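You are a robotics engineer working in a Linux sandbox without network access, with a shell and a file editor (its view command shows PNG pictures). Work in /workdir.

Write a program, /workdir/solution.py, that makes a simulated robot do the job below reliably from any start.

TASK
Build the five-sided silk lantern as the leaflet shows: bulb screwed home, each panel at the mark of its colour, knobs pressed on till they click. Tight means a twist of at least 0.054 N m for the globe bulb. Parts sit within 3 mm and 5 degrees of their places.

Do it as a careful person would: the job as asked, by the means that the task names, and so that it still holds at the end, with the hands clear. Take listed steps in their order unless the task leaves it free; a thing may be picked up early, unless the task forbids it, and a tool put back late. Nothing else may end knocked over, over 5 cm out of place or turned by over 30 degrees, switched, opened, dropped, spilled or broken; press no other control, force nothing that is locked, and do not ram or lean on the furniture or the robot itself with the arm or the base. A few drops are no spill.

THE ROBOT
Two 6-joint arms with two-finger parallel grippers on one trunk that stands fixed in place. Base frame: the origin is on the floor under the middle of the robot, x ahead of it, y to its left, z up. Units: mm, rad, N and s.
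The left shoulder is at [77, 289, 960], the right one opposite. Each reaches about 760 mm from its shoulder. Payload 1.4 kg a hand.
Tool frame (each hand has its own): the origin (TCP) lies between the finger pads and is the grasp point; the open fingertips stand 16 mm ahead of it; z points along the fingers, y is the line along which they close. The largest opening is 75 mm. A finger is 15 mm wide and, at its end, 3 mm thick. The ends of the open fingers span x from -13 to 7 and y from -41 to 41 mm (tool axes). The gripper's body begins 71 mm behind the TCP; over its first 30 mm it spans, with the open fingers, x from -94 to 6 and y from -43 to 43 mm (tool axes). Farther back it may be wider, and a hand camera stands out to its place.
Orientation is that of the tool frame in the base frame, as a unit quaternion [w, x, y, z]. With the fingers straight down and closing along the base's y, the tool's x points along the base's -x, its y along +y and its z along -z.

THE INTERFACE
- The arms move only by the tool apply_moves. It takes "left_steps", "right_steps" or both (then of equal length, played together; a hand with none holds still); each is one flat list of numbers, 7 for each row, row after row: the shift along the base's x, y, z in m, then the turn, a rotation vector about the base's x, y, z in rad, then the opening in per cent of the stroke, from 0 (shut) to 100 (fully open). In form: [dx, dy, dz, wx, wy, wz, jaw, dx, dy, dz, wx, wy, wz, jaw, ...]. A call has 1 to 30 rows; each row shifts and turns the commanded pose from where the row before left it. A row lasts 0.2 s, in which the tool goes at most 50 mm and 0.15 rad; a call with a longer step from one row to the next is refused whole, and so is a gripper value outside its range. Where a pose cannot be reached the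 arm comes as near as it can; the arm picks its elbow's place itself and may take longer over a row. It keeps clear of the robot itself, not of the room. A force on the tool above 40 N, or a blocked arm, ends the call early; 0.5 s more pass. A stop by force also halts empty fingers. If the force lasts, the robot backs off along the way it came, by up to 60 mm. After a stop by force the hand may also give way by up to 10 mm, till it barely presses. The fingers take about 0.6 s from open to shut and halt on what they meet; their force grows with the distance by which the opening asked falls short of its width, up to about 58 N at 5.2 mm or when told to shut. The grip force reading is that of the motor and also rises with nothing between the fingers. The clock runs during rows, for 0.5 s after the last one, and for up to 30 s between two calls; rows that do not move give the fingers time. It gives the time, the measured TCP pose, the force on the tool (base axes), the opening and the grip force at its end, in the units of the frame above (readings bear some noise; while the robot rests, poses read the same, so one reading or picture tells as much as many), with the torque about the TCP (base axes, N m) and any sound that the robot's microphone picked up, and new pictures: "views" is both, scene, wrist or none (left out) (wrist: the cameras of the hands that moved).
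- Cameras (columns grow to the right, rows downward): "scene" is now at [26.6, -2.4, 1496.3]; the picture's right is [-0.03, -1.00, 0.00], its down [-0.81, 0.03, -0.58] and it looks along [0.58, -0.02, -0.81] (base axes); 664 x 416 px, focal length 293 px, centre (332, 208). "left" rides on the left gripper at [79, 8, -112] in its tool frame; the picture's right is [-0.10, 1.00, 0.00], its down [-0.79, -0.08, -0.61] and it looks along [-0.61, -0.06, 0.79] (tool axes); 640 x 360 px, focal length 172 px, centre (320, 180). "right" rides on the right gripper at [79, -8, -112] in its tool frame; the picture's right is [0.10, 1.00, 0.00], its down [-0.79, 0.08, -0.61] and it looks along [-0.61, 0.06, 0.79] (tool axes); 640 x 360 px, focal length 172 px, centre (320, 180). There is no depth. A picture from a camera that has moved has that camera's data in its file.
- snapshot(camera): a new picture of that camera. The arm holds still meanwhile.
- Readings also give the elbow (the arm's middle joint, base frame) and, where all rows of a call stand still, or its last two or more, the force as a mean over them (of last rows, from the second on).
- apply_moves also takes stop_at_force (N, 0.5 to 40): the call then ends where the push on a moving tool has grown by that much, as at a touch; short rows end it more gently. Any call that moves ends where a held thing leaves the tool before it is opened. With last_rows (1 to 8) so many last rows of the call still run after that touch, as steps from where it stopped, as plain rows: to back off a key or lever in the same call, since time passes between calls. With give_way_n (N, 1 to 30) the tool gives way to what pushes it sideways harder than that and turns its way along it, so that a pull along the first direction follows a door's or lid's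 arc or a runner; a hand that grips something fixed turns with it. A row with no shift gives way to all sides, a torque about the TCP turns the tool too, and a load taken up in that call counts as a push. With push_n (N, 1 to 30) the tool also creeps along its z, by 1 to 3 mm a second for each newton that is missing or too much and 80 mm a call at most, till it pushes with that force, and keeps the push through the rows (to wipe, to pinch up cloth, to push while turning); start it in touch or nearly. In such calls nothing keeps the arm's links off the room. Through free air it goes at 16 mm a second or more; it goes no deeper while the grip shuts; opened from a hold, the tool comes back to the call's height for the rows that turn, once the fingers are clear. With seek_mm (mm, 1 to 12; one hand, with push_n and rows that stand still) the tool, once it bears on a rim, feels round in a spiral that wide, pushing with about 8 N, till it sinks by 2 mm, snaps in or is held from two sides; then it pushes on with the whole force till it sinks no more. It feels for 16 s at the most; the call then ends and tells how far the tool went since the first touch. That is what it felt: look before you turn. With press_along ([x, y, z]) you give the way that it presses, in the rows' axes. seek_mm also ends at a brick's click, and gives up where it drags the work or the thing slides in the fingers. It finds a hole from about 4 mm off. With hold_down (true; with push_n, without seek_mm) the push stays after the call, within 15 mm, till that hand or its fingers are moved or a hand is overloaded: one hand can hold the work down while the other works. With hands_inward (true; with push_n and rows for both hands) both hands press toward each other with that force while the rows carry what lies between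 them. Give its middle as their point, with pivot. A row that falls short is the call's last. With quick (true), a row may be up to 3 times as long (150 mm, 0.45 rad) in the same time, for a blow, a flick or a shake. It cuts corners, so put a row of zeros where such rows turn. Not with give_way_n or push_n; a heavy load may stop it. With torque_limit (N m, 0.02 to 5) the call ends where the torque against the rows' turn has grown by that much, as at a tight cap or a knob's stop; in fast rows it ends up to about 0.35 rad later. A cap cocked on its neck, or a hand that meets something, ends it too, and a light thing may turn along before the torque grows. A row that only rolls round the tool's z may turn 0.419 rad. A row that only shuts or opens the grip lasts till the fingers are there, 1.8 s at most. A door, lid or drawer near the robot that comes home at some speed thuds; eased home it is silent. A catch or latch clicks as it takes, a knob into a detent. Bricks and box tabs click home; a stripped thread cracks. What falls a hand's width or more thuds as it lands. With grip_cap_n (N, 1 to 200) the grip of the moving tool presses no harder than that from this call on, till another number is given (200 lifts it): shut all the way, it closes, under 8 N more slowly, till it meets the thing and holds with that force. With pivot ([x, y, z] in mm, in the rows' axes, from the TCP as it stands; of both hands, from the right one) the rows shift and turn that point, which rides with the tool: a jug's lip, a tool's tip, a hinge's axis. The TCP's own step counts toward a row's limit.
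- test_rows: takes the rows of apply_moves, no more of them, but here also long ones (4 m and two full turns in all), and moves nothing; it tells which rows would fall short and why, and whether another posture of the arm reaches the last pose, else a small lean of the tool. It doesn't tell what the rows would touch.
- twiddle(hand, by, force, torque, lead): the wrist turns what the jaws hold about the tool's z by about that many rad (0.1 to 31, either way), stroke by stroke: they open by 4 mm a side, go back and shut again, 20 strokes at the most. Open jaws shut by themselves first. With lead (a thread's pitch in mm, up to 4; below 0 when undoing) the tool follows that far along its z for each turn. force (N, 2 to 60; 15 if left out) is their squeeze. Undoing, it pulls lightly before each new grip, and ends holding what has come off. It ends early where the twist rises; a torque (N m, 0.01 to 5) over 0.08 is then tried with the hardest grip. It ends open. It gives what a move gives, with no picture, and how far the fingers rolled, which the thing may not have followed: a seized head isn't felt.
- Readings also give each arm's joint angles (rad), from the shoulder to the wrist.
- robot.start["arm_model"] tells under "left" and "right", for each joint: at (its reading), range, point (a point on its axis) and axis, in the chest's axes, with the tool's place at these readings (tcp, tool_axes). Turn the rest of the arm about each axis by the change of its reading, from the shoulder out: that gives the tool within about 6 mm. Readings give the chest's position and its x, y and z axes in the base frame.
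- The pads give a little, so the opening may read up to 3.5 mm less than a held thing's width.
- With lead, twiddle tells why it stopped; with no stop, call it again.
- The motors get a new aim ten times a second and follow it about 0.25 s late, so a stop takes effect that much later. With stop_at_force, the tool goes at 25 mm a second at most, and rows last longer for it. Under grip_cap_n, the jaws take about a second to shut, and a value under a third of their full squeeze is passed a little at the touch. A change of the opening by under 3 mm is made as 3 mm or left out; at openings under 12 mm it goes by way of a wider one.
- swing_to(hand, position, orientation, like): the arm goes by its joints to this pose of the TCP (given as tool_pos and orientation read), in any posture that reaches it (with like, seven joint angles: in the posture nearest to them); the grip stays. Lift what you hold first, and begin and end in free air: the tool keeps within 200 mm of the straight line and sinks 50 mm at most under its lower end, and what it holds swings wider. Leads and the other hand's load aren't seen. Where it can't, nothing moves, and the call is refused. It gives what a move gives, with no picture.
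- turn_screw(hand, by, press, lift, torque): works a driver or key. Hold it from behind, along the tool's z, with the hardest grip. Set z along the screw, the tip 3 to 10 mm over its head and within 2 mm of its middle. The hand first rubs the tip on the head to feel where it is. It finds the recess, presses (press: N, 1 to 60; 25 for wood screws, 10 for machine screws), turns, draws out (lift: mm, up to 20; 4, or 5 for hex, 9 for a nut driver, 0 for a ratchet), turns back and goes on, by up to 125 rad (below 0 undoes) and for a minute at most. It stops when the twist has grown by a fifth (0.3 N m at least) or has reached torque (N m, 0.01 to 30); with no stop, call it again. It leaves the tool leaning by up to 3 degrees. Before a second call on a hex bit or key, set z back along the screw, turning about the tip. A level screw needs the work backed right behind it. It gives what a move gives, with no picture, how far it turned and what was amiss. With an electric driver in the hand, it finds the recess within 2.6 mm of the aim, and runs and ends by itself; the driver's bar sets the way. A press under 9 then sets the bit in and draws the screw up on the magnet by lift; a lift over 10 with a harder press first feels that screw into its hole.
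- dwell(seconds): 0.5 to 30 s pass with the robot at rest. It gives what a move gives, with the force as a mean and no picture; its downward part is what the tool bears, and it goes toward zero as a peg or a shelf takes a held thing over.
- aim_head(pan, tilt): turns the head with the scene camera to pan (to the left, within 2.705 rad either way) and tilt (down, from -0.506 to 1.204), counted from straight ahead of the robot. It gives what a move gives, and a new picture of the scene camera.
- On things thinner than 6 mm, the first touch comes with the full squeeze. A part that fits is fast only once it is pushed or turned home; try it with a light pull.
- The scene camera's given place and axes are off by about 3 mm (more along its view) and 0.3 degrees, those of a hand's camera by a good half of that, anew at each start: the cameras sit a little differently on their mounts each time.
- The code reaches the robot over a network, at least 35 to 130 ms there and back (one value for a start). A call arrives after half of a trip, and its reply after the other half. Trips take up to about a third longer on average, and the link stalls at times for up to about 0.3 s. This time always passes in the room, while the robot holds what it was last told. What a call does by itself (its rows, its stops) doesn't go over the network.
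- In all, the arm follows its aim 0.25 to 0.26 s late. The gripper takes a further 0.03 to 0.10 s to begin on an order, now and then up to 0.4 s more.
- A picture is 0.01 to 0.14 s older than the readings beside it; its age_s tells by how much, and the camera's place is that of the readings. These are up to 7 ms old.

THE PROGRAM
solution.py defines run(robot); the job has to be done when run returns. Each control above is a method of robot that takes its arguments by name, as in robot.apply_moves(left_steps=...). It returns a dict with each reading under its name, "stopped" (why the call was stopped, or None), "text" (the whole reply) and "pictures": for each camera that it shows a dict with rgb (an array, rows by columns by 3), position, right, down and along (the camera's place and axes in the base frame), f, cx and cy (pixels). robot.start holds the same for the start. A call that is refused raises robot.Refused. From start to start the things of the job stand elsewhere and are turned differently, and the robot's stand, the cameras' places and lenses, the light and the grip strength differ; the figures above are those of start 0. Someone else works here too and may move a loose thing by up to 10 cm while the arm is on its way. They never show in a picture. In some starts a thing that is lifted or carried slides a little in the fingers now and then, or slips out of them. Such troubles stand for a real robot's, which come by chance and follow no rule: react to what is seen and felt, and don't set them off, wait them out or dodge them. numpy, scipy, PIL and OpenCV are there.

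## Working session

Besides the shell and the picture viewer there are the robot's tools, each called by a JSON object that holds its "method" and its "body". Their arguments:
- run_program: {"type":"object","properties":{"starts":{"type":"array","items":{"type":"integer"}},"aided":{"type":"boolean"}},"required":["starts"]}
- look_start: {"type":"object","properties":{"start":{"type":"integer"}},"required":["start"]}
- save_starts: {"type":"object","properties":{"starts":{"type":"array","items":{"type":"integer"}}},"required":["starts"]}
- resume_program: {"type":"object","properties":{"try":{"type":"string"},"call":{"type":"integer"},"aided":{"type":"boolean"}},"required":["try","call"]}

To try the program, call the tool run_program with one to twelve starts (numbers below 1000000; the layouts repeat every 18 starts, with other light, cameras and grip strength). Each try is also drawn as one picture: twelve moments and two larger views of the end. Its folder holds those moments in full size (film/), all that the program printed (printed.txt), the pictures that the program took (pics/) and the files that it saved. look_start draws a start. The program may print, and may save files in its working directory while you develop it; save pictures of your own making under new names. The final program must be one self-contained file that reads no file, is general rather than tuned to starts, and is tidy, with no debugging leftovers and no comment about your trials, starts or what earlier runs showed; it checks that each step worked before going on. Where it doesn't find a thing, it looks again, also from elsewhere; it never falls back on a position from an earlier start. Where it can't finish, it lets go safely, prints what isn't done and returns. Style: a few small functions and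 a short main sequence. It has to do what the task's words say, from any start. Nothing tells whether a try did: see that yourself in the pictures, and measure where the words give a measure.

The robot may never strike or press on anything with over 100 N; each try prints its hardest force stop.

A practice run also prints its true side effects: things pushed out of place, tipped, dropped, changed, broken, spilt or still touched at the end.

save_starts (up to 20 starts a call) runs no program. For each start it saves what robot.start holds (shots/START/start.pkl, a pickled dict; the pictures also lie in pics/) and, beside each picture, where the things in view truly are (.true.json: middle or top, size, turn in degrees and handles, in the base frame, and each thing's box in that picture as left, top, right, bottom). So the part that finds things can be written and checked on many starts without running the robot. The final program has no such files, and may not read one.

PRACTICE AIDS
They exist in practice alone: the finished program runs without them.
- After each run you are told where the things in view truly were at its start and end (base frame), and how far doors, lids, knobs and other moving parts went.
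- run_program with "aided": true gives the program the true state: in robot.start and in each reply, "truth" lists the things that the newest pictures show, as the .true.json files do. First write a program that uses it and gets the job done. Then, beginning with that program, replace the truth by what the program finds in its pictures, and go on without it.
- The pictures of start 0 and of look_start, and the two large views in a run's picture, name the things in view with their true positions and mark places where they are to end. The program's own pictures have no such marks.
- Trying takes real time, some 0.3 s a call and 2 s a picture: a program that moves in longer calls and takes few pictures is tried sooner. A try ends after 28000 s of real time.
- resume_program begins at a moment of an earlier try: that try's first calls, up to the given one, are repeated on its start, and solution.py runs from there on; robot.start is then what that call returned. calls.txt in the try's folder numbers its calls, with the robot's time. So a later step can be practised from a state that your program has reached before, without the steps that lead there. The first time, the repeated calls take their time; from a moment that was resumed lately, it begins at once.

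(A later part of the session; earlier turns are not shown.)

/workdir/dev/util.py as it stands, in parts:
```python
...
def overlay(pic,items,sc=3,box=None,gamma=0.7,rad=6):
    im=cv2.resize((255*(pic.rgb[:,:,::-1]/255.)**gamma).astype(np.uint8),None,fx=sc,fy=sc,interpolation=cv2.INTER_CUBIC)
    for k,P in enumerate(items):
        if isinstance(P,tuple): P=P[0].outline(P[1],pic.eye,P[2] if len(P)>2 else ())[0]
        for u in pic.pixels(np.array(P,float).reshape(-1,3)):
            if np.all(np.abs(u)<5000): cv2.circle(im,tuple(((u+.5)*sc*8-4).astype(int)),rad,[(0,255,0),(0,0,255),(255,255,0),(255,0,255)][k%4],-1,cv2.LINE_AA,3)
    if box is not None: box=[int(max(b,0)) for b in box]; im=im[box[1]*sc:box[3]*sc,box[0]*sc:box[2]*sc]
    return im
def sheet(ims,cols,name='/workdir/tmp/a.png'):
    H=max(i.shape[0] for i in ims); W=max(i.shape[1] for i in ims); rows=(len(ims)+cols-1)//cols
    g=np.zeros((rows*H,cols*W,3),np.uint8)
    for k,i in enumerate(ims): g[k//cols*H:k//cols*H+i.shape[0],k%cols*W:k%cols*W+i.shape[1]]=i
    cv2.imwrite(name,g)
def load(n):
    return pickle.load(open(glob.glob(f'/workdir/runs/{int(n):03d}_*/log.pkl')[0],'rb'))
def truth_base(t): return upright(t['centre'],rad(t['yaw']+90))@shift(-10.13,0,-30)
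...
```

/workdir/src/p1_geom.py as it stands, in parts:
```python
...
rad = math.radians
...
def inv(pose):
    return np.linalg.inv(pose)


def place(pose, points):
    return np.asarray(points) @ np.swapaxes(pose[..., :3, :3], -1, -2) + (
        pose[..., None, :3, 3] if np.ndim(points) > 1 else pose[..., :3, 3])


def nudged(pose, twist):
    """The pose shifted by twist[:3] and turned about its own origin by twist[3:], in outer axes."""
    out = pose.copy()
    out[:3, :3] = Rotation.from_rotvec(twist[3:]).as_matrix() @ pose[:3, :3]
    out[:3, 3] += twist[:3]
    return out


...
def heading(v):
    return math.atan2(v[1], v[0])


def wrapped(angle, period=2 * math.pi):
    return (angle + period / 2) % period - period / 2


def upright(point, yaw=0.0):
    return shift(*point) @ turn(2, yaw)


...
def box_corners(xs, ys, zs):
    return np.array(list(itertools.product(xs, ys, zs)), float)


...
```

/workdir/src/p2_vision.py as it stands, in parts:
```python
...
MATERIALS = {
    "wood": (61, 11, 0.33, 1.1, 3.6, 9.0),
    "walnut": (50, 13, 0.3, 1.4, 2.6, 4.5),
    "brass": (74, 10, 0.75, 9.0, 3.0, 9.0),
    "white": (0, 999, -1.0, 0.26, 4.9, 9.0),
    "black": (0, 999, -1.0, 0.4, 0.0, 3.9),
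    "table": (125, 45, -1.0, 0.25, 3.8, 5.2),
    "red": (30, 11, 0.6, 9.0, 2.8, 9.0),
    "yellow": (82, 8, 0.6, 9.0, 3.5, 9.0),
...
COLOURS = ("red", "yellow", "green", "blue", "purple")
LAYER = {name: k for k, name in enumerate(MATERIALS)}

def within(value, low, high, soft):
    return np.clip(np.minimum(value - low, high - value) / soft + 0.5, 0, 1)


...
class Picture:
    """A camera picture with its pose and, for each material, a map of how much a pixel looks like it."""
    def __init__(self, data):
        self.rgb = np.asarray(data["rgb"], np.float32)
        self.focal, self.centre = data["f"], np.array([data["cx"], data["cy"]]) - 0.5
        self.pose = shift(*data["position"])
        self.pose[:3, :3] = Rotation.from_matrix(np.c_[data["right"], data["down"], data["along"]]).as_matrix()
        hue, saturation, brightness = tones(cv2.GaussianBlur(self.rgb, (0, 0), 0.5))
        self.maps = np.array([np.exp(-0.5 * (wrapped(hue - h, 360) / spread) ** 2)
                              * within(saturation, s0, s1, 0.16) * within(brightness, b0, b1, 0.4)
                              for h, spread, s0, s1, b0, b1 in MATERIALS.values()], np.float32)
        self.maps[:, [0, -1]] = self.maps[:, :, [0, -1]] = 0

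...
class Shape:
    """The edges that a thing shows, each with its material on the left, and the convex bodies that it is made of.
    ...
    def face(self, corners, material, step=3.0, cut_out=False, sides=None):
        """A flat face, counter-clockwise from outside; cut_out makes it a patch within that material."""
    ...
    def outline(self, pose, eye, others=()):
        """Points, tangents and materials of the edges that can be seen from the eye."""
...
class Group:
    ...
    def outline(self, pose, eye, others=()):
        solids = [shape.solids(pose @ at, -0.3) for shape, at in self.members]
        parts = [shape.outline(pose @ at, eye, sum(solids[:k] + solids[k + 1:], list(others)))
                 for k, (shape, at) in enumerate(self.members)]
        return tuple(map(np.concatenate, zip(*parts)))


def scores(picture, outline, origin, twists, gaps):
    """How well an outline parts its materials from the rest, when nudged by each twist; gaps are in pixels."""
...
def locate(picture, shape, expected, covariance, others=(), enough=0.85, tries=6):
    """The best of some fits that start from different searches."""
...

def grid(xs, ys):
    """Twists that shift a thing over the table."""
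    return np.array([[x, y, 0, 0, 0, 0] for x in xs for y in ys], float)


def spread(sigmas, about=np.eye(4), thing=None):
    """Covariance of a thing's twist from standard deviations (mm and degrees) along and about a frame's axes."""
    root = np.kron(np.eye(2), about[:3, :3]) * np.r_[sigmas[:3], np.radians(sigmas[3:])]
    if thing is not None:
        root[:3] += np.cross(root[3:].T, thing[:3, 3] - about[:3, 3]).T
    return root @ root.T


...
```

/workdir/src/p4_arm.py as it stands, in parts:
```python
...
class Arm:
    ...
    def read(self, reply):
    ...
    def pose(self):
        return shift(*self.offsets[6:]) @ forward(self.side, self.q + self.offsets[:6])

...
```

{"method": "run_program", "body": {"starts": [0,1,2,3,4,5,6,7,8], "aided": true}}

```text
start 0: the program ran to its end; ended at 5 s after 4 calls; force stops 0; side effects: none; picture: runs/021_start0/film.png
truly, at the start (base frame, mm): lantern base middle [547.0, -46.0, 770.0], turned -94.0 degrees; grooved post middle [610.0, -222.0, 816.0], turned 175.0 degrees; blue silk panel middle [437.0, -288.0, 801.0], turned -10.0 degrees; grooved post middle [606.0, -267.0, 816.0], turned 175.0 degrees; red silk panel middle [424.0, -364.0, 801.0], turned -10.0 degrees; grooved post middle [603.0, -312.0, 816.0], turned 175.0 degrees; yellow silk panel middle [443.0, -257.0, 801.0], turned -10.0 degrees; grooved post middle [599.0, -357.0, 816.0], turned 175.0 degrees; green silk panel middle [430.0, -328.0, 801.0], turned -10.0 degrees; grooved post middle [595.0, -402.0, 816.0], turned 175.0 degrees; purple silk panel middle [418.0, -395.0, 801.0], turned -10.0 degrees; five-sided crown ring middle [580.0, 177.0, 745.0], turned -89.0 degrees; globe bulb middle [564.0,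 357.0, 756.0], turned 150.0 degrees; brass ball knob middle [360.0, 29.0, 750.0], turned -43.0 degrees; brass ball knob middle [457.0, 170.0, 750.0], turned -114.0 degrees; brass ball knob middle [379.0, 136.0, 750.0], turned -147.0 degrees
truly, at the end (base frame, mm): lantern base middle [547.0, -46.0, 770.0], turned -94.0 degrees; grooved post middle [610.0, -222.0, 816.0], turned 175.0 degrees; blue silk panel middle [437.0, -288.0, 801.0], turned -10.0 degrees; grooved post middle [606.0, -267.0, 816.0], turned 175.0 degrees; red silk panel middle [424.0, -364.0, 801.0], turned -10.0 degrees; grooved post middle [603.0, -312.0, 816.0], turned 175.0 degrees; yellow silk panel middle [443.0, -257.0, 801.0], turned -10.0 degrees; grooved post middle [599.0, -357.0, 816.0], turned 175.0 degrees; green silk panel middle [430.0, -328.0, 801.0], turned -10.0 degrees; grooved post middle [595.0, -402.0, 816.0], turned 175.0 degrees; purple silk panel middle [418.0, -395.0, 801.0], turned -10.0 degrees; five-sided crown ring middle [580.0, 177.0, 745.0], turned -89.0 degrees; globe bulb middle [564.0, 357.0, 756.0], turned 150.0 degrees; brass ball knob middle [360.0, 29.0, 750.0], turned -43.0 degrees; brass ball knob middle [457.0, 170.0, 750.0], turned -114.0 degrees; brass ball knob middle [379.0, 136.0, 750.0], turned -147.0 degrees

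start 1: the program ran to its end; ended at 6 s after 4 calls; force stops 0; side effects: none; picture: runs/021_start1/film.png
truly, at the start (base frame, mm): lantern base middle [378.0, -112.0, 770.0], turned 84.0 degrees; grooved post middle [456.0, -280.0, 816.0], turned 172.0 degrees; blue silk panel middle [306.0, -347.0, 801.0], turned 12.0 degrees; grooved post middle [449.0, -324.0, 816.0], turned 172.0 degrees; red silk panel middle [322.0, -422.0, 801.0], turned 12.0 degrees; grooved post middle [442.0, -369.0, 816.0], turned 172.0 degrees; yellow silk panel middle [299.0, -316.0, 801.0], turned 12.0 degrees; grooved post middle [436.0, -413.0, 816.0], turned 172.0 degrees; green silk panel middle [314.0, -387.0, 801.0], turned 12.0 degrees; grooved post middle [429.0, -458.0, 816.0], turned 172.0 degrees; purple silk panel middle [329.0, -453.0, 801.0], turned 12.0 degrees; five-sided crown ring middle [386.0, 137.0, 745.0], turned -102.0 degrees; globe bulb middle [391.0, 316.0, 756.0], turned 115.0 degrees; brass ball knob middle [189.0, -122.0, 750.0], turned -76.0 degrees; brass ball knob middle [241.0, 152.0, 750.0], turned -52.0 degrees; brass ball knob middle [236.0, 61.0, 750.0], turned -118.0 degrees
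truly, at the end (base frame, mm): lantern base middle [378.0, -112.0, 770.0], turned 84.0 degrees; grooved post middle [456.0, -280.0, 816.0], turned 172.0 degrees; blue silk panel middle [306.0, -347.0, 801.0], turned 12.0 degrees; grooved post middle [449.0, -324.0, 816.0], turned 172.0 degrees; red silk panel middle [322.0, -422.0, 801.0], turned 12.0 degrees; grooved post middle [442.0, -369.0, 816.0], turned 172.0 degrees; yellow silk panel middle [299.0, -316.0, 801.0], turned 12.0 degrees; grooved post middle [436.0, -413.0, 816.0], turned 172.0 degrees; green silk panel middle [314.0, -387.0, 801.0], turned 12.0 degrees; grooved post middle [429.0, -458.0, 816.0], turned 172.0 degrees; purple silk panel middle [329.0, -453.0, 801.0], turned 12.0 degrees; five-sided crown ring middle [386.0, 137.0, 745.0], turned -102.0 degrees; globe bulb middle [391.0, 316.0, 756.0], turned 115.0 degrees; brass ball knob middle [189.0, -122.0, 750.0], turned -76.0 degrees; brass ball knob middle [241.0, 152.0, 750.0], turned -52.0 degrees; brass ball knob middle [236.0, 61.0, 750.0], turned -118.0 degrees

start 2: the program ran to its end; ended at 5 s after 4 calls; force stops 0; side effects: none; picture: runs/021_start2/film.png
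truly, at the start (base frame, mm): lantern base middle [385.0, -187.0, 770.0], turned -173.0 degrees; grooved post middle [513.0, -349.0, 816.0], turned 180.0 degrees; blue silk panel middle [376.0, -417.0, 801.0], turned 1.0 degrees; grooved post middle [513.0, -394.0, 816.0], turned 180.0 degrees; red silk panel middle [377.0, -494.0, 801.0], turned 1.0 degrees; grooved post middle [512.0, -439.0, 816.0], turned 180.0 degrees; yellow silk panel middle [375.0, -386.0, 801.0], turned 1.0 degrees; grooved post middle [512.0, -484.0, 816.0], turned 180.0 degrees; green silk panel middle [376.0, -458.0, 801.0], turned 1.0 degrees; grooved post middle [512.0, -529.0, 816.0], turned 180.0 degrees; purple silk panel middle [378.0, -525.0, 801.0], turned 1.0 degrees; five-sided crown ring middle [462.0, 75.0, 745.0], turned -90.0 degrees; globe bulb middle [445.0, 250.0, 756.0], turned 75.0 degrees; brass ball knob middle [333.0, 23.0, 750.0], turned 107.0 degrees; brass ball knob middle [319.0, -32.0, 750.0], turned -75.0 degrees; brass ball knob middle [276.0, 38.0, 750.0], turned -139.0 degrees
truly, at the end (base frame, mm): lantern base middle [385.0, -187.0, 770.0], turned -173.0 degrees; grooved post middle [513.0, -349.0, 816.0], turned 180.0 degrees; blue silk panel middle [376.0, -417.0, 801.0], turned 1.0 degrees; grooved post middle [513.0, -394.0, 816.0], turned 180.0 degrees; red silk panel middle [377.0, -494.0, 801.0], turned 1.0 degrees; grooved post middle [512.0, -439.0, 816.0], turned 180.0 degrees; yellow silk panel middle [375.0, -386.0, 801.0], turned 1.0 degrees; grooved post middle [512.0, -484.0, 816.0], turned 180.0 degrees; green silk panel middle [376.0, -458.0, 801.0], turned 1.0 degrees; grooved post middle [512.0, -529.0, 816.0], turned 180.0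 degrees; purple silk panel middle [378.0, -525.0, 801.0], turned 1.0 degrees; five-sided crown ring middle [462.0, 75.0, 745.0], turned -90.0 degrees; globe bulb middle [445.0, 250.0, 756.0], turned 75.0 degrees; brass ball knob middle [333.0, 23.0, 750.0], turned 107.0 degrees; brass ball knob middle [319.0, -32.0, 750.0], turned -75.0 degrees; brass ball knob middle [276.0, 38.0, 750.0], turned -139.0 degrees

start 3: the program ran to its end; ended at 6 s after 4 calls; force stops 0; side effects: none; picture: runs/021_start3/film.png
truly, at the start (base frame, mm): lantern base middle [353.0, -152.0, 770.0], turned -94.0 degrees; grooved post middle [447.0, -340.0, 816.0], turned -179.0 degrees; blue silk panel middle [310.0, -343.0, 801.0], turned 10.0 degrees; grooved post middle [448.0, -385.0, 816.0], turned -179.0 degrees; red silk panel middle [323.0, -419.0, 801.0], turned 10.0 degrees; grooved post middle [448.0, -430.0, 816.0], turned -179.0 degrees; yellow silk panel middle [304.0, -312.0, 801.0], turned 10.0 degrees; grooved post middle [449.0, -475.0, 816.0], turned -179.0 degrees; green silk panel middle [317.0, -383.0, 801.0], turned 10.0 degrees; grooved post middle [450.0, -520.0, 816.0], turned -179.0 degrees; purple silk panel middle [329.0, -450.0, 801.0], turned 10.0 degrees; five-sided crown ring middle [414.0, 128.0, 745.0], turned -86.0 degrees; globe bulb middle [302.0, 276.0, 756.0], turned -57.0 degrees; brass ball knob middle [260.0, 10.0, 750.0], turned -53.0 degrees; brass ball knob middle [210.0, 63.0, 750.0], turned -30.0 degrees; brass ball knob middle [271.0, 195.0, 750.0], turned -84.0 degrees
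truly, at the end (base frame, mm): lantern base middle [353.0, -152.0, 770.0], turned -94.0 degrees; grooved post middle [447.0, -340.0, 816.0], turned -179.0 degrees; blue silk panel middle [310.0, -343.0, 801.0], turned 10.0 degrees; grooved post middle [448.0, -385.0, 816.0], turned -179.0 degrees; red silk panel middle [323.0, -419.0, 801.0], turned 10.0 degrees; grooved post middle [448.0, -430.0, 816.0], turned -179.0 degrees; yellow silk panel middle [304.0, -312.0, 801.0], turned 10.0 degrees; grooved post middle [449.0, -475.0, 816.0], turned -179.0 degrees; green silk panel middle [317.0, -383.0, 801.0], turned 10.0 degrees; grooved post middle [450.0, -520.0, 816.0], turned -179.0 degrees; purple silk panel middle [329.0, -450.0, 801.0], turned 10.0 degrees; five-sided crown ring middle [414.0, 128.0, 745.0], turned -86.0 degrees; globe bulb middle [302.0, 276.0, 756.0], turned -57.0 degrees; brass ball knob middle [260.0, 10.0, 750.0], turned -53.0 degrees; brass ball knob middle [210.0, 63.0, 750.0], turned -30.0 degrees; brass ball knob middle [271.0, 195.0, 750.0], turned -84.0 degrees

start 4: the program ran to its end; ended at 5 s after 4 calls; force stops 0; side effects: none; picture: runs/021_start4/film.png
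truly, at the start (base frame, mm): lantern base middle [488.0, 45.0, 770.0], turned -84.0 degrees; grooved post middle [559.0, -179.0, 816.0], turned -177.0 degrees; blue silk panel middle [408.0, -182.0, 801.0], turned 27.0 degrees; grooved post middle [561.0, -224.0, 816.0], turned -177.0 degrees; red silk panel middle [443.0, -250.0, 801.0], turned 27.0 degrees; grooved post middle [563.0, -269.0, 816.0], turned -177.0 degrees; yellow silk panel middle [394.0, -154.0, 801.0], turned 27.0 degrees; grooved post middle [565.0, -314.0, 816.0], turned -177.0 degrees; green silk panel middle [427.0, -218.0, 801.0], turned 27.0 degrees; grooved post middle [567.0, -359.0, 816.0], turned -177.0 degrees; purple silk panel middle [458.0, -278.0, 801.0], turned 27.0 degrees; five-sided crown ring middle [523.0, 287.0, 745.0], turned 94.0 degrees; globe bulb middle [499.0, 422.0, 756.0], turned -120.0 degrees; brass ball knob middle [323.0, 63.0, 750.0], turned -137.0 degrees; brass ball knob middle [334.0, 126.0, 750.0], turned 153.0 degrees; brass ball knob middle [299.0, 185.0, 750.0], turned -99.0 degrees
truly, at the end (base frame, mm): lantern base middle [488.0, 45.0, 770.0], turned -84.0 degrees; grooved post middle [559.0, -179.0, 816.0], turned -177.0 degrees; blue silk panel middle [408.0, -182.0, 801.0], turned 27.0 degrees; grooved post middle [561.0, -224.0, 816.0], turned -177.0 degrees; red silk panel middle [443.0, -250.0, 801.0], turned 27.0 degrees; grooved post middle [563.0, -269.0, 816.0], turned -177.0 degrees; yellow silk panel middle [394.0, -154.0, 801.0], turned 27.0 degrees; grooved post middle [565.0, -314.0, 816.0], turned -177.0 degrees; green silk panel middle [427.0, -218.0, 801.0], turned 27.0 degrees; grooved post middle [567.0, -359.0, 816.0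], turned -177.0 degrees; purple silk panel middle [458.0, -278.0, 801.0], turned 27.0 degrees; five-sided crown ring middle [523.0, 287.0, 745.0], turned 94.0 degrees; globe bulb middle [499.0, 422.0, 756.0], turned -120.0 degrees; brass ball knob middle [323.0, 63.0, 750.0], turned -137.0 degrees; brass ball knob middle [334.0, 126.0, 750.0], turned 153.0 degrees; brass ball knob middle [299.0, 185.0, 750.0], turned -99.0 degrees

start 5: the program ran to its end; ended at 6 s after 4 calls; force stops 0; side effects: none; picture: runs/021_start5/film.png
truly, at the start (base frame, mm): lantern base middle [383.0, -102.0, 770.0], turned 89.0 degrees; grooved post middle [487.0, -286.0, 816.0], turned -172.0 degrees; blue silk panel middle [325.0, -359.0, 801.0], turned 5.0 degrees; grooved post middle [493.0, -331.0, 816.0], turned -172.0 degrees; red silk panel middle [331.0, -435.0, 801.0], turned 5.0 degrees; grooved post middle [500.0, -375.0, 816.0], turned -172.0 degrees; yellow silk panel middle [322.0, -328.0, 801.0], turned 5.0 degrees; grooved post middle [506.0, -420.0, 816.0], turned -172.0 degrees; green silk panel middle [328.0, -400.0, 801.0], turned 5.0 degrees; grooved post middle [512.0, -465.0, 816.0], turned -172.0 degrees; purple silk panel middle [334.0, -467.0, 801.0], turned 5.0 degrees; five-sided crown ring middle [459.0, 109.0, 745.0], turned -90.0 degrees; globe bulb middle [456.0, 291.0, 756.0], turned -93.0 degrees; brass ball knob middle [271.0, 33.0, 750.0], turned -7.0 degrees; brass ball knob middle [341.0, 55.0, 750.0], turned 126.0 degrees; brass ball knob middle [344.0, 112.0, 750.0], turned -35.0 degrees
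truly, at the end (base frame, mm): lantern base middle [383.0, -102.0, 770.0], turned 89.0 degrees; grooved post middle [487.0, -286.0, 816.0], turned -172.0 degrees; blue silk panel middle [325.0, -359.0, 801.0], turned 5.0 degrees; grooved post middle [493.0, -331.0, 816.0], turned -172.0 degrees; red silk panel middle [331.0, -435.0, 801.0], turned 5.0 degrees; grooved post middle [500.0, -375.0, 816.0], turned -172.0 degrees; yellow silk panel middle [322.0, -328.0, 801.0], turned 5.0 degrees; grooved post middle [506.0, -420.0, 816.0], turned -172.0 degrees; green silk panel middle [328.0, -400.0, 801.0], turned 5.0 degrees; grooved post middle [512.0, -465.0, 816.0], turned -172.0 degrees; purple silk panel middle [334.0, -467.0, 801.0], turned 5.0 degrees; five-sided crown ring middle [459.0, 109.0, 745.0], turned -90.0 degrees; globe bulb middle [456.0, 291.0, 756.0], turned -93.0 degrees; brass ball knob middle [271.0, 33.0, 750.0], turned -7.0 degrees; brass ball knob middle [341.0, 55.0, 750.0], turned 126.0 degrees; brass ball knob middle [344.0, 112.0, 750.0], turned -35.0 degrees

start 6: the program ran to its end; ended at 6 s after 4 calls; force stops 0; side effects: none; picture: runs/021_start6/film.png
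truly, at the start (base frame, mm): lantern base middle [321.0, -136.0, 770.0], turned 111.0 degrees; grooved post middle [449.0, -342.0, 816.0], turned 172.0 degrees; blue silk panel middle [309.0, -394.0, 801.0], turned -7.0 degrees; grooved post middle [442.0, -386.0, 816.0], turned 172.0 degrees; red silk panel middle [300.0, -470.0, 801.0], turned -7.0 degrees; grooved post middle [436.0, -431.0, 816.0], turned 172.0 degrees; yellow silk panel middle [313.0, -362.0, 801.0], turned -7.0 degrees; grooved post middle [430.0, -476.0, 816.0], turned 172.0 degrees; green silk panel middle [304.0, -434.0, 801.0], turned -7.0 degrees; grooved post middle [424.0, -520.0, 816.0], turned 172.0 degrees; purple silk panel middle [297.0, -501.0, 801.0], turned -7.0 degrees; five-sided crown ring middle [420.0, 119.0, 745.0], turned -88.0 degrees; globe bulb middle [292.0, 283.0, 757.0], turned 178.0 degrees; brass ball knob middle [221.0, 34.0, 750.0], turned 27.0 degrees; brass ball knob middle [264.0, 59.0, 750.0], turned -60.0 degrees; brass ball knob middle [206.0, 137.0, 750.0], turned 35.0 degrees
truly, at the end (base frame, mm): lantern base middle [321.0, -136.0, 770.0], turned 111.0 degrees; grooved post middle [449.0, -342.0, 816.0], turned 172.0 degrees; blue silk panel middle [309.0, -394.0, 801.0], turned -7.0 degrees; grooved post middle [442.0, -386.0, 816.0], turned 172.0 degrees; red silk panel middle [300.0, -470.0, 801.0], turned -7.0 degrees; grooved post middle [436.0, -431.0, 816.0], turned 172.0 degrees; yellow silk panel middle [313.0, -362.0, 801.0], turned -7.0 degrees; grooved post middle [430.0, -476.0, 816.0], turned 172.0 degrees; green silk panel middle [304.0, -434.0, 801.0], turned -7.0 degrees; grooved post middle [424.0, -520.0, 816.0], turned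 172.0 degrees; purple silk panel middle [297.0, -501.0, 801.0], turned -7.0 degrees; five-sided crown ring middle [420.0, 119.0, 745.0], turned -88.0 degrees; globe bulb middle [292.0, 283.0, 757.0], turned 178.0 degrees; brass ball knob middle [221.0, 34.0, 750.0], turned 27.0 degrees; brass ball knob middle [264.0, 59.0, 750.0], turned -60.0 degrees; brass ball knob middle [206.0, 137.0, 750.0], turned 35.0 degrees

start 7: the program ran to its end; ended at 6 s after 4 calls; force stops 0; side effects: none; picture: runs/021_start7/film.png
truly, at the start (base frame, mm): lantern base middle [473.0, -95.0, 770.0], turned 168.0 degrees; grooved post middle [547.0, -285.0, 816.0], turned 176.0 degrees; blue silk panel middle [384.0, -298.0, 801.0], turned 25.0 degrees; grooved post middle [544.0, -330.0, 816.0], turned 176.0 degrees; red silk panel middle [416.0, -368.0, 801.0], turned 25.0 degrees; grooved post middle [541.0, -375.0, 816.0], turned 176.0 degrees; yellow silk panel middle [370.0, -270.0, 801.0], turned 25.0 degrees; grooved post middle [538.0, -420.0, 816.0], turned 176.0 degrees; green silk panel middle [401.0, -335.0, 801.0], turned 25.0 degrees; grooved post middle [535.0, -464.0, 816.0], turned 176.0 degrees; purple silk panel middle [430.0, -396.0, 801.0], turned 25.0 degrees; five-sided crown ring middle [515.0, 188.0, 745.0], turned -89.0 degrees; globe bulb middle [544.0, 345.0, 756.0], turned 124.0 degrees; brass ball knob middle [334.0, 108.0, 750.0], turned 158.0 degrees; brass ball knob middle [355.0, 162.0, 750.0], turned -82.0 degrees; brass ball knob middle [395.0, 170.0, 750.0], turned 23.0 degrees
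truly, at the end (base frame, mm): lantern base middle [473.0, -95.0, 770.0], turned 168.0 degrees; grooved post middle [547.0, -285.0, 816.0], turned 176.0 degrees; blue silk panel middle [384.0, -298.0, 801.0], turned 25.0 degrees; grooved post middle [544.0, -330.0, 816.0], turned 176.0 degrees; red silk panel middle [416.0, -368.0, 801.0], turned 25.0 degrees; grooved post middle [541.0, -375.0, 816.0], turned 176.0 degrees; yellow silk panel middle [370.0, -270.0, 801.0], turned 25.0 degrees; grooved post middle [538.0, -420.0, 816.0], turned 176.0 degrees; green silk panel middle [401.0, -335.0, 801.0], turned 25.0 degrees; grooved post middle [535.0, -464.0, 816.0], turned 176.0 degrees; purple silk panel middle [430.0, -396.0, 801.0], turned 25.0 degrees; five-sided crown ring middle [515.0, 188.0, 745.0], turned -89.0 degrees; globe bulb middle [544.0, 345.0, 756.0], turned 124.0 degrees; brass ball knob middle [334.0, 108.0, 750.0], turned 158.0 degrees; brass ball knob middle [355.0, 162.0, 750.0], turned -82.0 degrees; brass ball knob middle [395.0, 170.0, 750.0], turned 23.0 degrees

start 8: the program ran to its end; ended at 6 s after 4 calls; force stops 0; side effects: none; picture: runs/021_start8/film.png
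truly, at the start (base frame, mm): lantern base middle [394.0, -98.0, 770.0], turned -91.0 degrees; grooved post middle [445.0, -245.0, 816.0], turned 176.0 degrees; blue silk panel middle [311.0, -389.0, 801.0], turned 2.0 degrees; grooved post middle [442.0, -290.0, 816.0], turned 176.0 degrees; red silk panel middle [313.0, -466.0, 801.0], turned 2.0 degrees; grooved post middle [439.0, -335.0, 816.0], turned 176.0 degrees; yellow silk panel middle [310.0, -358.0, 801.0], turned 2.0 degrees; grooved post middle [436.0, -380.0, 816.0], turned 176.0 degrees; green silk panel middle [312.0, -430.0, 801.0], turned 2.0 degrees; grooved post middle [433.0, -425.0, 816.0], turned 176.0 degrees; purple silk panel middle [314.0, -497.0, 801.0], turned 2.0 degrees; five-sided crown ring middle [397.0, 122.0, 745.0], turned -92.0 degrees; globe bulb middle [288.0, 293.0, 757.0], turned -65.0 degrees; brass ball knob middle [253.0, -88.0, 750.0], turned 9.0 degrees; brass ball knob middle [251.0, -25.0, 750.0], turned -175.0 degrees; brass ball knob middle [242.0, 73.0, 750.0], turned -83.0 degrees
truly, at the end (base frame, mm): lantern base middle [394.0, -98.0, 770.0], turned -91.0 degrees; grooved post middle [445.0, -245.0, 816.0], turned 176.0 degrees; blue silk panel middle [311.0, -389.0, 801.0], turned 2.0 degrees; grooved post middle [442.0, -290.0, 816.0], turned 176.0 degrees; red silk panel middle [313.0, -466.0, 801.0], turned 2.0 degrees; grooved post middle [439.0, -335.0, 816.0], turned 176.0 degrees; yellow silk panel middle [310.0, -358.0, 801.0], turned 2.0 degrees; grooved post middle [436.0, -380.0, 816.0], turned 176.0 degrees; green silk panel middle [312.0, -430.0, 801.0], turned 2.0 degrees; grooved post middle [433.0, -425.0, 816.0], turned 176.0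 degrees; purple silk panel middle [314.0, -497.0, 801.0], turned 2.0 degrees; five-sided crown ring middle [397.0, 122.0, 745.0], turned -92.0 degrees; globe bulb middle [288.0, 293.0, 757.0], turned -65.0 degrees; brass ball knob middle [253.0, -88.0, 750.0], turned 9.0 degrees; brass ball knob middle [251.0, -25.0, 750.0], turned -175.0 degrees; brass ball knob middle [242.0, 73.0, 750.0], turned -83.0 degrees
```

```bash
cd /workdir/dev; cat > a29.py <<'EOF'
from util import *
ims=[]
for s in (0,2,4,7):
    Lg=pickle.load(open(f'/workdir/runs/021_start{s}/log.pkl','rb')); ims.append(overlay(Picture(Lg[3]['pictures']['scene']),[],2,(90,30,600,330),gamma=.9))
sheet(ims,2)
EOF
python a29.py
```

```text
(no output)
```

View /workdir/tmp/a.png

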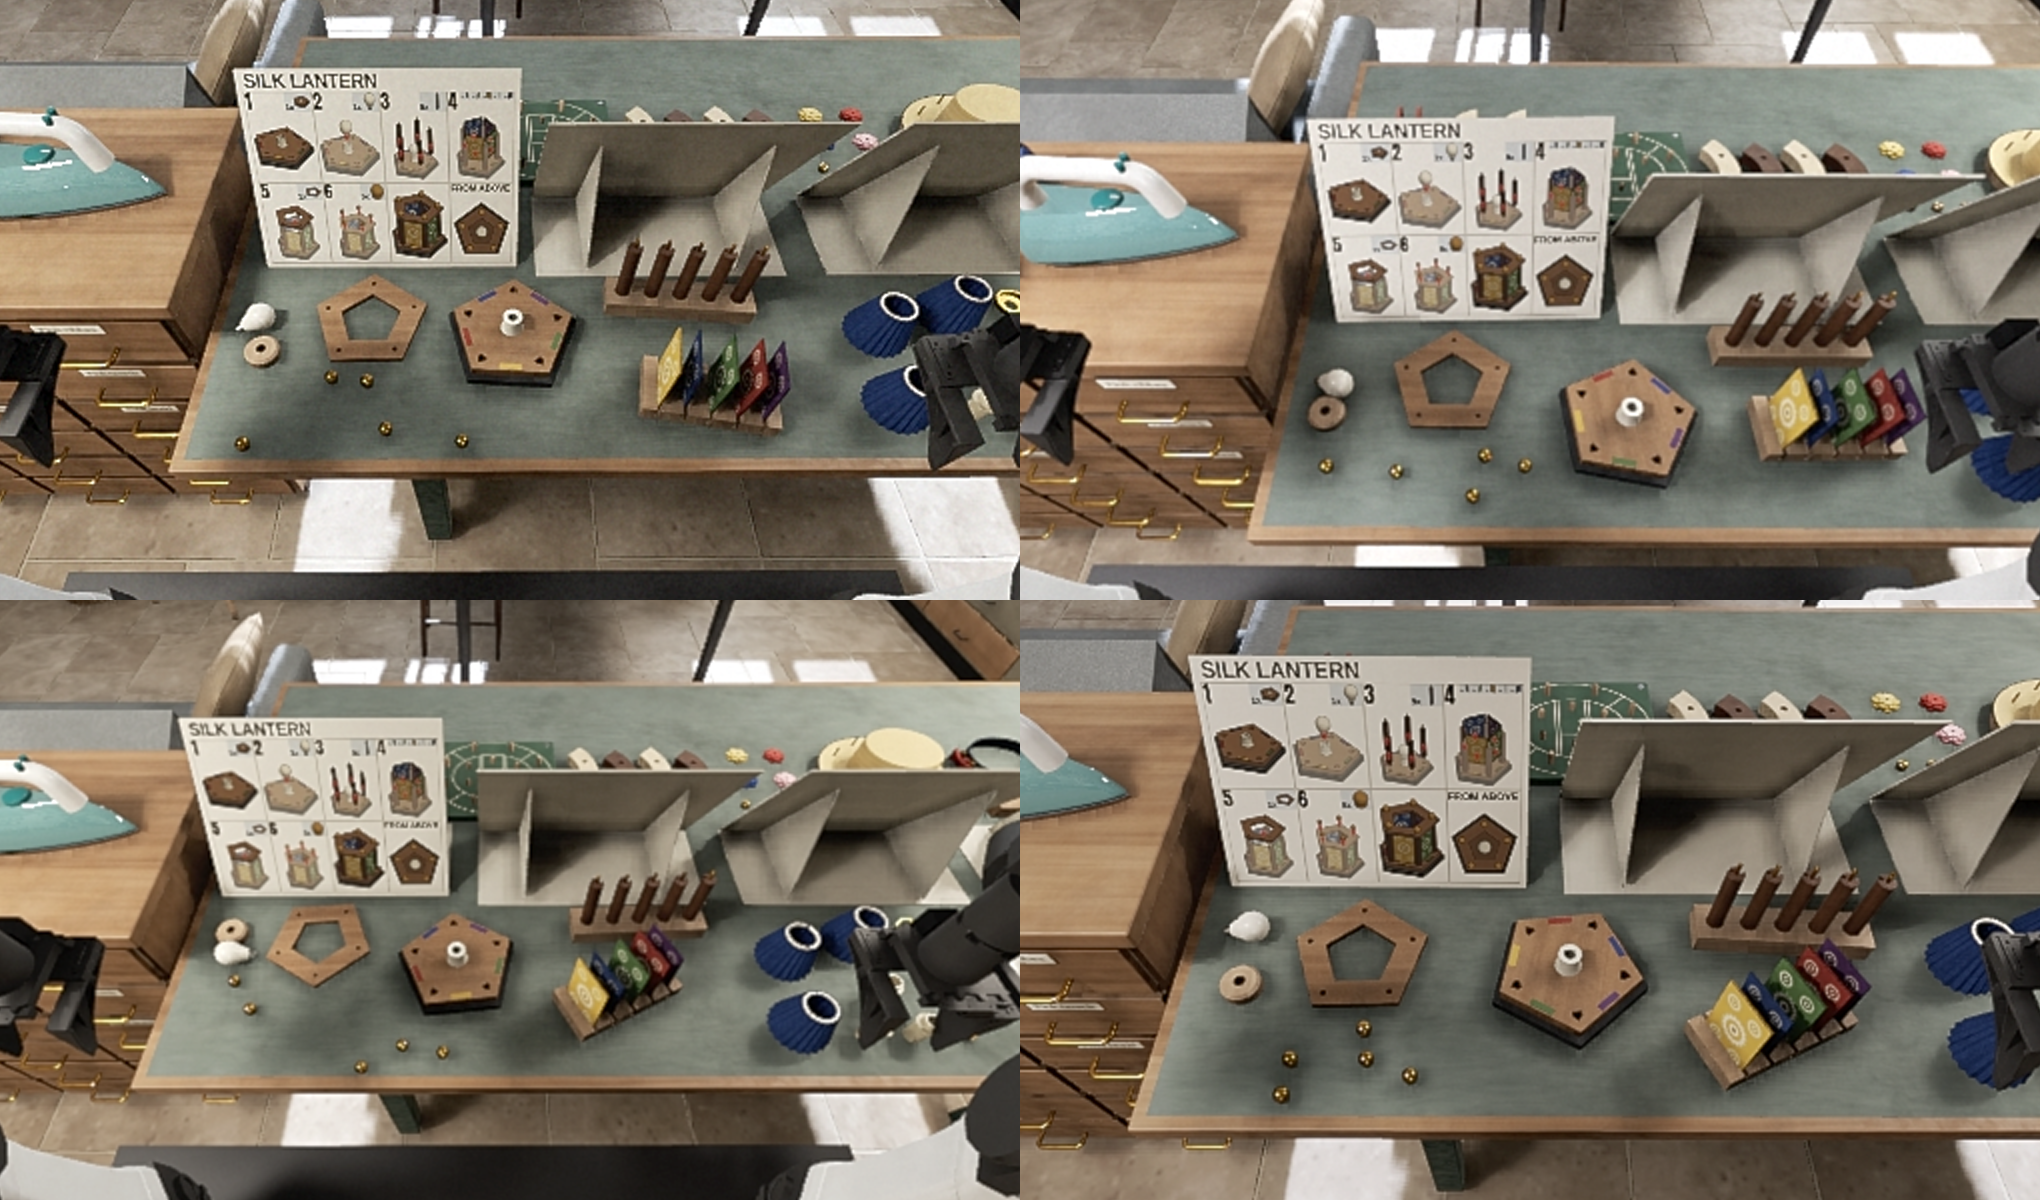

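```bash
cd /workdir; python - <<'EOF'
s=open('src/p2_vision.py').read()
a=s.index('def grid('); b=s.index('def spread(')
new='''def scan(picture, shape, cells, others, allowed, step):
    """The poses that suit the picture best, one for each cell: a pose that is shifted over a square of 100 mm."""
    ticks = np.arange(-50, 50, step)
    twists = np.c_[box_corners(ticks, ticks, [0]), np.zeros((len(ticks) ** 2, 3))]
    found = []
    for cell in cells:
        free = twists[allowed(cell[:3, 3] + twists[:, :3])]
        if len(free):
            merit = scores(picture, shape.outline(cell, picture.eye, others), cell[:3, 3], free, (1.5, 0.4 * step))
            found.append((merit.max(), nudged(cell, free[merit.argmax()])))
    return [pose for _, pose in sorted(found, key=lambda pair: -pair[0])]


'''
s=s[:a]+new+s[b:]
s=s.replace('''    "black": (0, 999, -1.0, 0.4, 0.0, 3.9),
    "table": (125, 45, -1.0, 0.25, 3.8, 5.2),
''','')
s=s.replace('''LAYER = {name: k for k, name in enumerate(MATERIALS)}''','''LAYER = {name: k for k, name in enumerate([*MATERIALS, "silk"])}''')
s=s.replace('''        self.maps = np.array([np.exp(-0.5 * (wrapped(hue - h, 360) / spread) ** 2)
                              * within(saturation, s0, s1, 0.16) * within(brightness, b0, b1, 0.4)
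                              for h, spread, s0, s1, b0, b1 in MATERIALS.values()], np.float32)
''','''        maps = [np.exp(-0.5 * (wrapped(hue - h, 360) / spread) ** 2) * within(saturation, s0, s1, 0.16)
                * within(brightness, b0, b1, 0.4) for h, spread, s0, s1, b0, b1 in MATERIALS.values()]
        self.maps = np.array([*maps, np.max([maps[LAYER[colour]] for colour in COLOURS], 0)], np.float32)
''')
open('src/p2_vision.py','w').write(s)
EOF
cat > dev/a30.py <<'EOF'
from util import *
LEAFLET=Shape().face([[0,0,0],[0,-425,0],[155,-425,260],[155,0,260]],"white",6)
ims=[]
for s in range(9):
    Lg=pickle.load(open(f'/workdir/runs/021_start{s}/log.pkl','rb')); p=Picture(Lg[3]['pictures']['scene']); t=time.time()
    cells=[upright((x,y,740),rad(a)) for x in range(450,800,100) for y in range(150,650,100) for a in range(-12,13,6)]
    P=scan(p,LEAFLET,cells,(),lambda q: q[:,0]>0,10)[0]; f=locate(p,LEAFLET,P,spread((8,8,.3,.1,1,3)),enough=.7)
    B=inv(f.pose)@truth_base([t for t in Lg[3]['truth'] if 'base' in t['name']][0])
    print(s,f.count,round(f.share,2),f.pose[:3,3],np.degrees(heading(f.pose[:3,0])),np.degrees(f.pose[2,0]),time.time()-t,B[:2,3])
    F=f.pose
    area=np.r_[np.linspace([-370,30,0],[-370,-1000,0],60),np.linspace([-370,30,0],[0,30,0],30),np.linspace([-370,-1000,0],[0,-1000,0],30),np.linspace([15,-480,270],[15,-1300,270],60),np.linspace([-150,50,85],[300,50,85],30)]
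    ims.append(overlay(p,[(LEAFLET,f.pose),place(F,area)],1,rad=5))
sheet(ims,3)
EOF
cd dev; python a30.py
```

```text
0 239 0.99 [687.3  369.08 739.84] 0.2132071655886316 -0.6596090512822269 0.1832718849182129 [-151.94 -413.82]
1 221 0.91 [515.04 348.27 740.68] 0.6369836900534599 0.2778231449735624 0.18187832832336426 [-132.09 -459.88]
2 237 0.98 [574.34 269.35 740.3 ] 0.716440860661415 0.1625748959549116 0.18127131462097168 [-196.14 -443.88]
3 234 0.97 [529.12 334.88 740.3 ] -0.4758410751755836 -0.30278303326493955 0.17394518852233887 [-182.18 -487.7 ]
4 232 0.96 [637.88 491.62 740.55] 0.212606678649336 0.4887277988291316 0.17990684509277344 [-161.62 -447.09]
5 143 0.59 [586.07 360.76 740.16] -0.2923544750441021 2.8333215279662323 0.4196193218231201 [-190.35 -463.92]
6 216 0.89 [529.84 309.84 739.31] -0.23000119417602177 0.010311904998967305 0.1781320571899414 [-197.61 -443.  ]
7 233 0.96 [624.15 392.11 739.35] -0.4957796992423981 -1.0044020462135108 0.18879032135009766 [-144.9  -478.47]
8 239 0.99 [535.48 313.41 739.99] -0.9961145280998868 0.29235934103730177 0.18395090103149414 [-144.43 -413.81]
```

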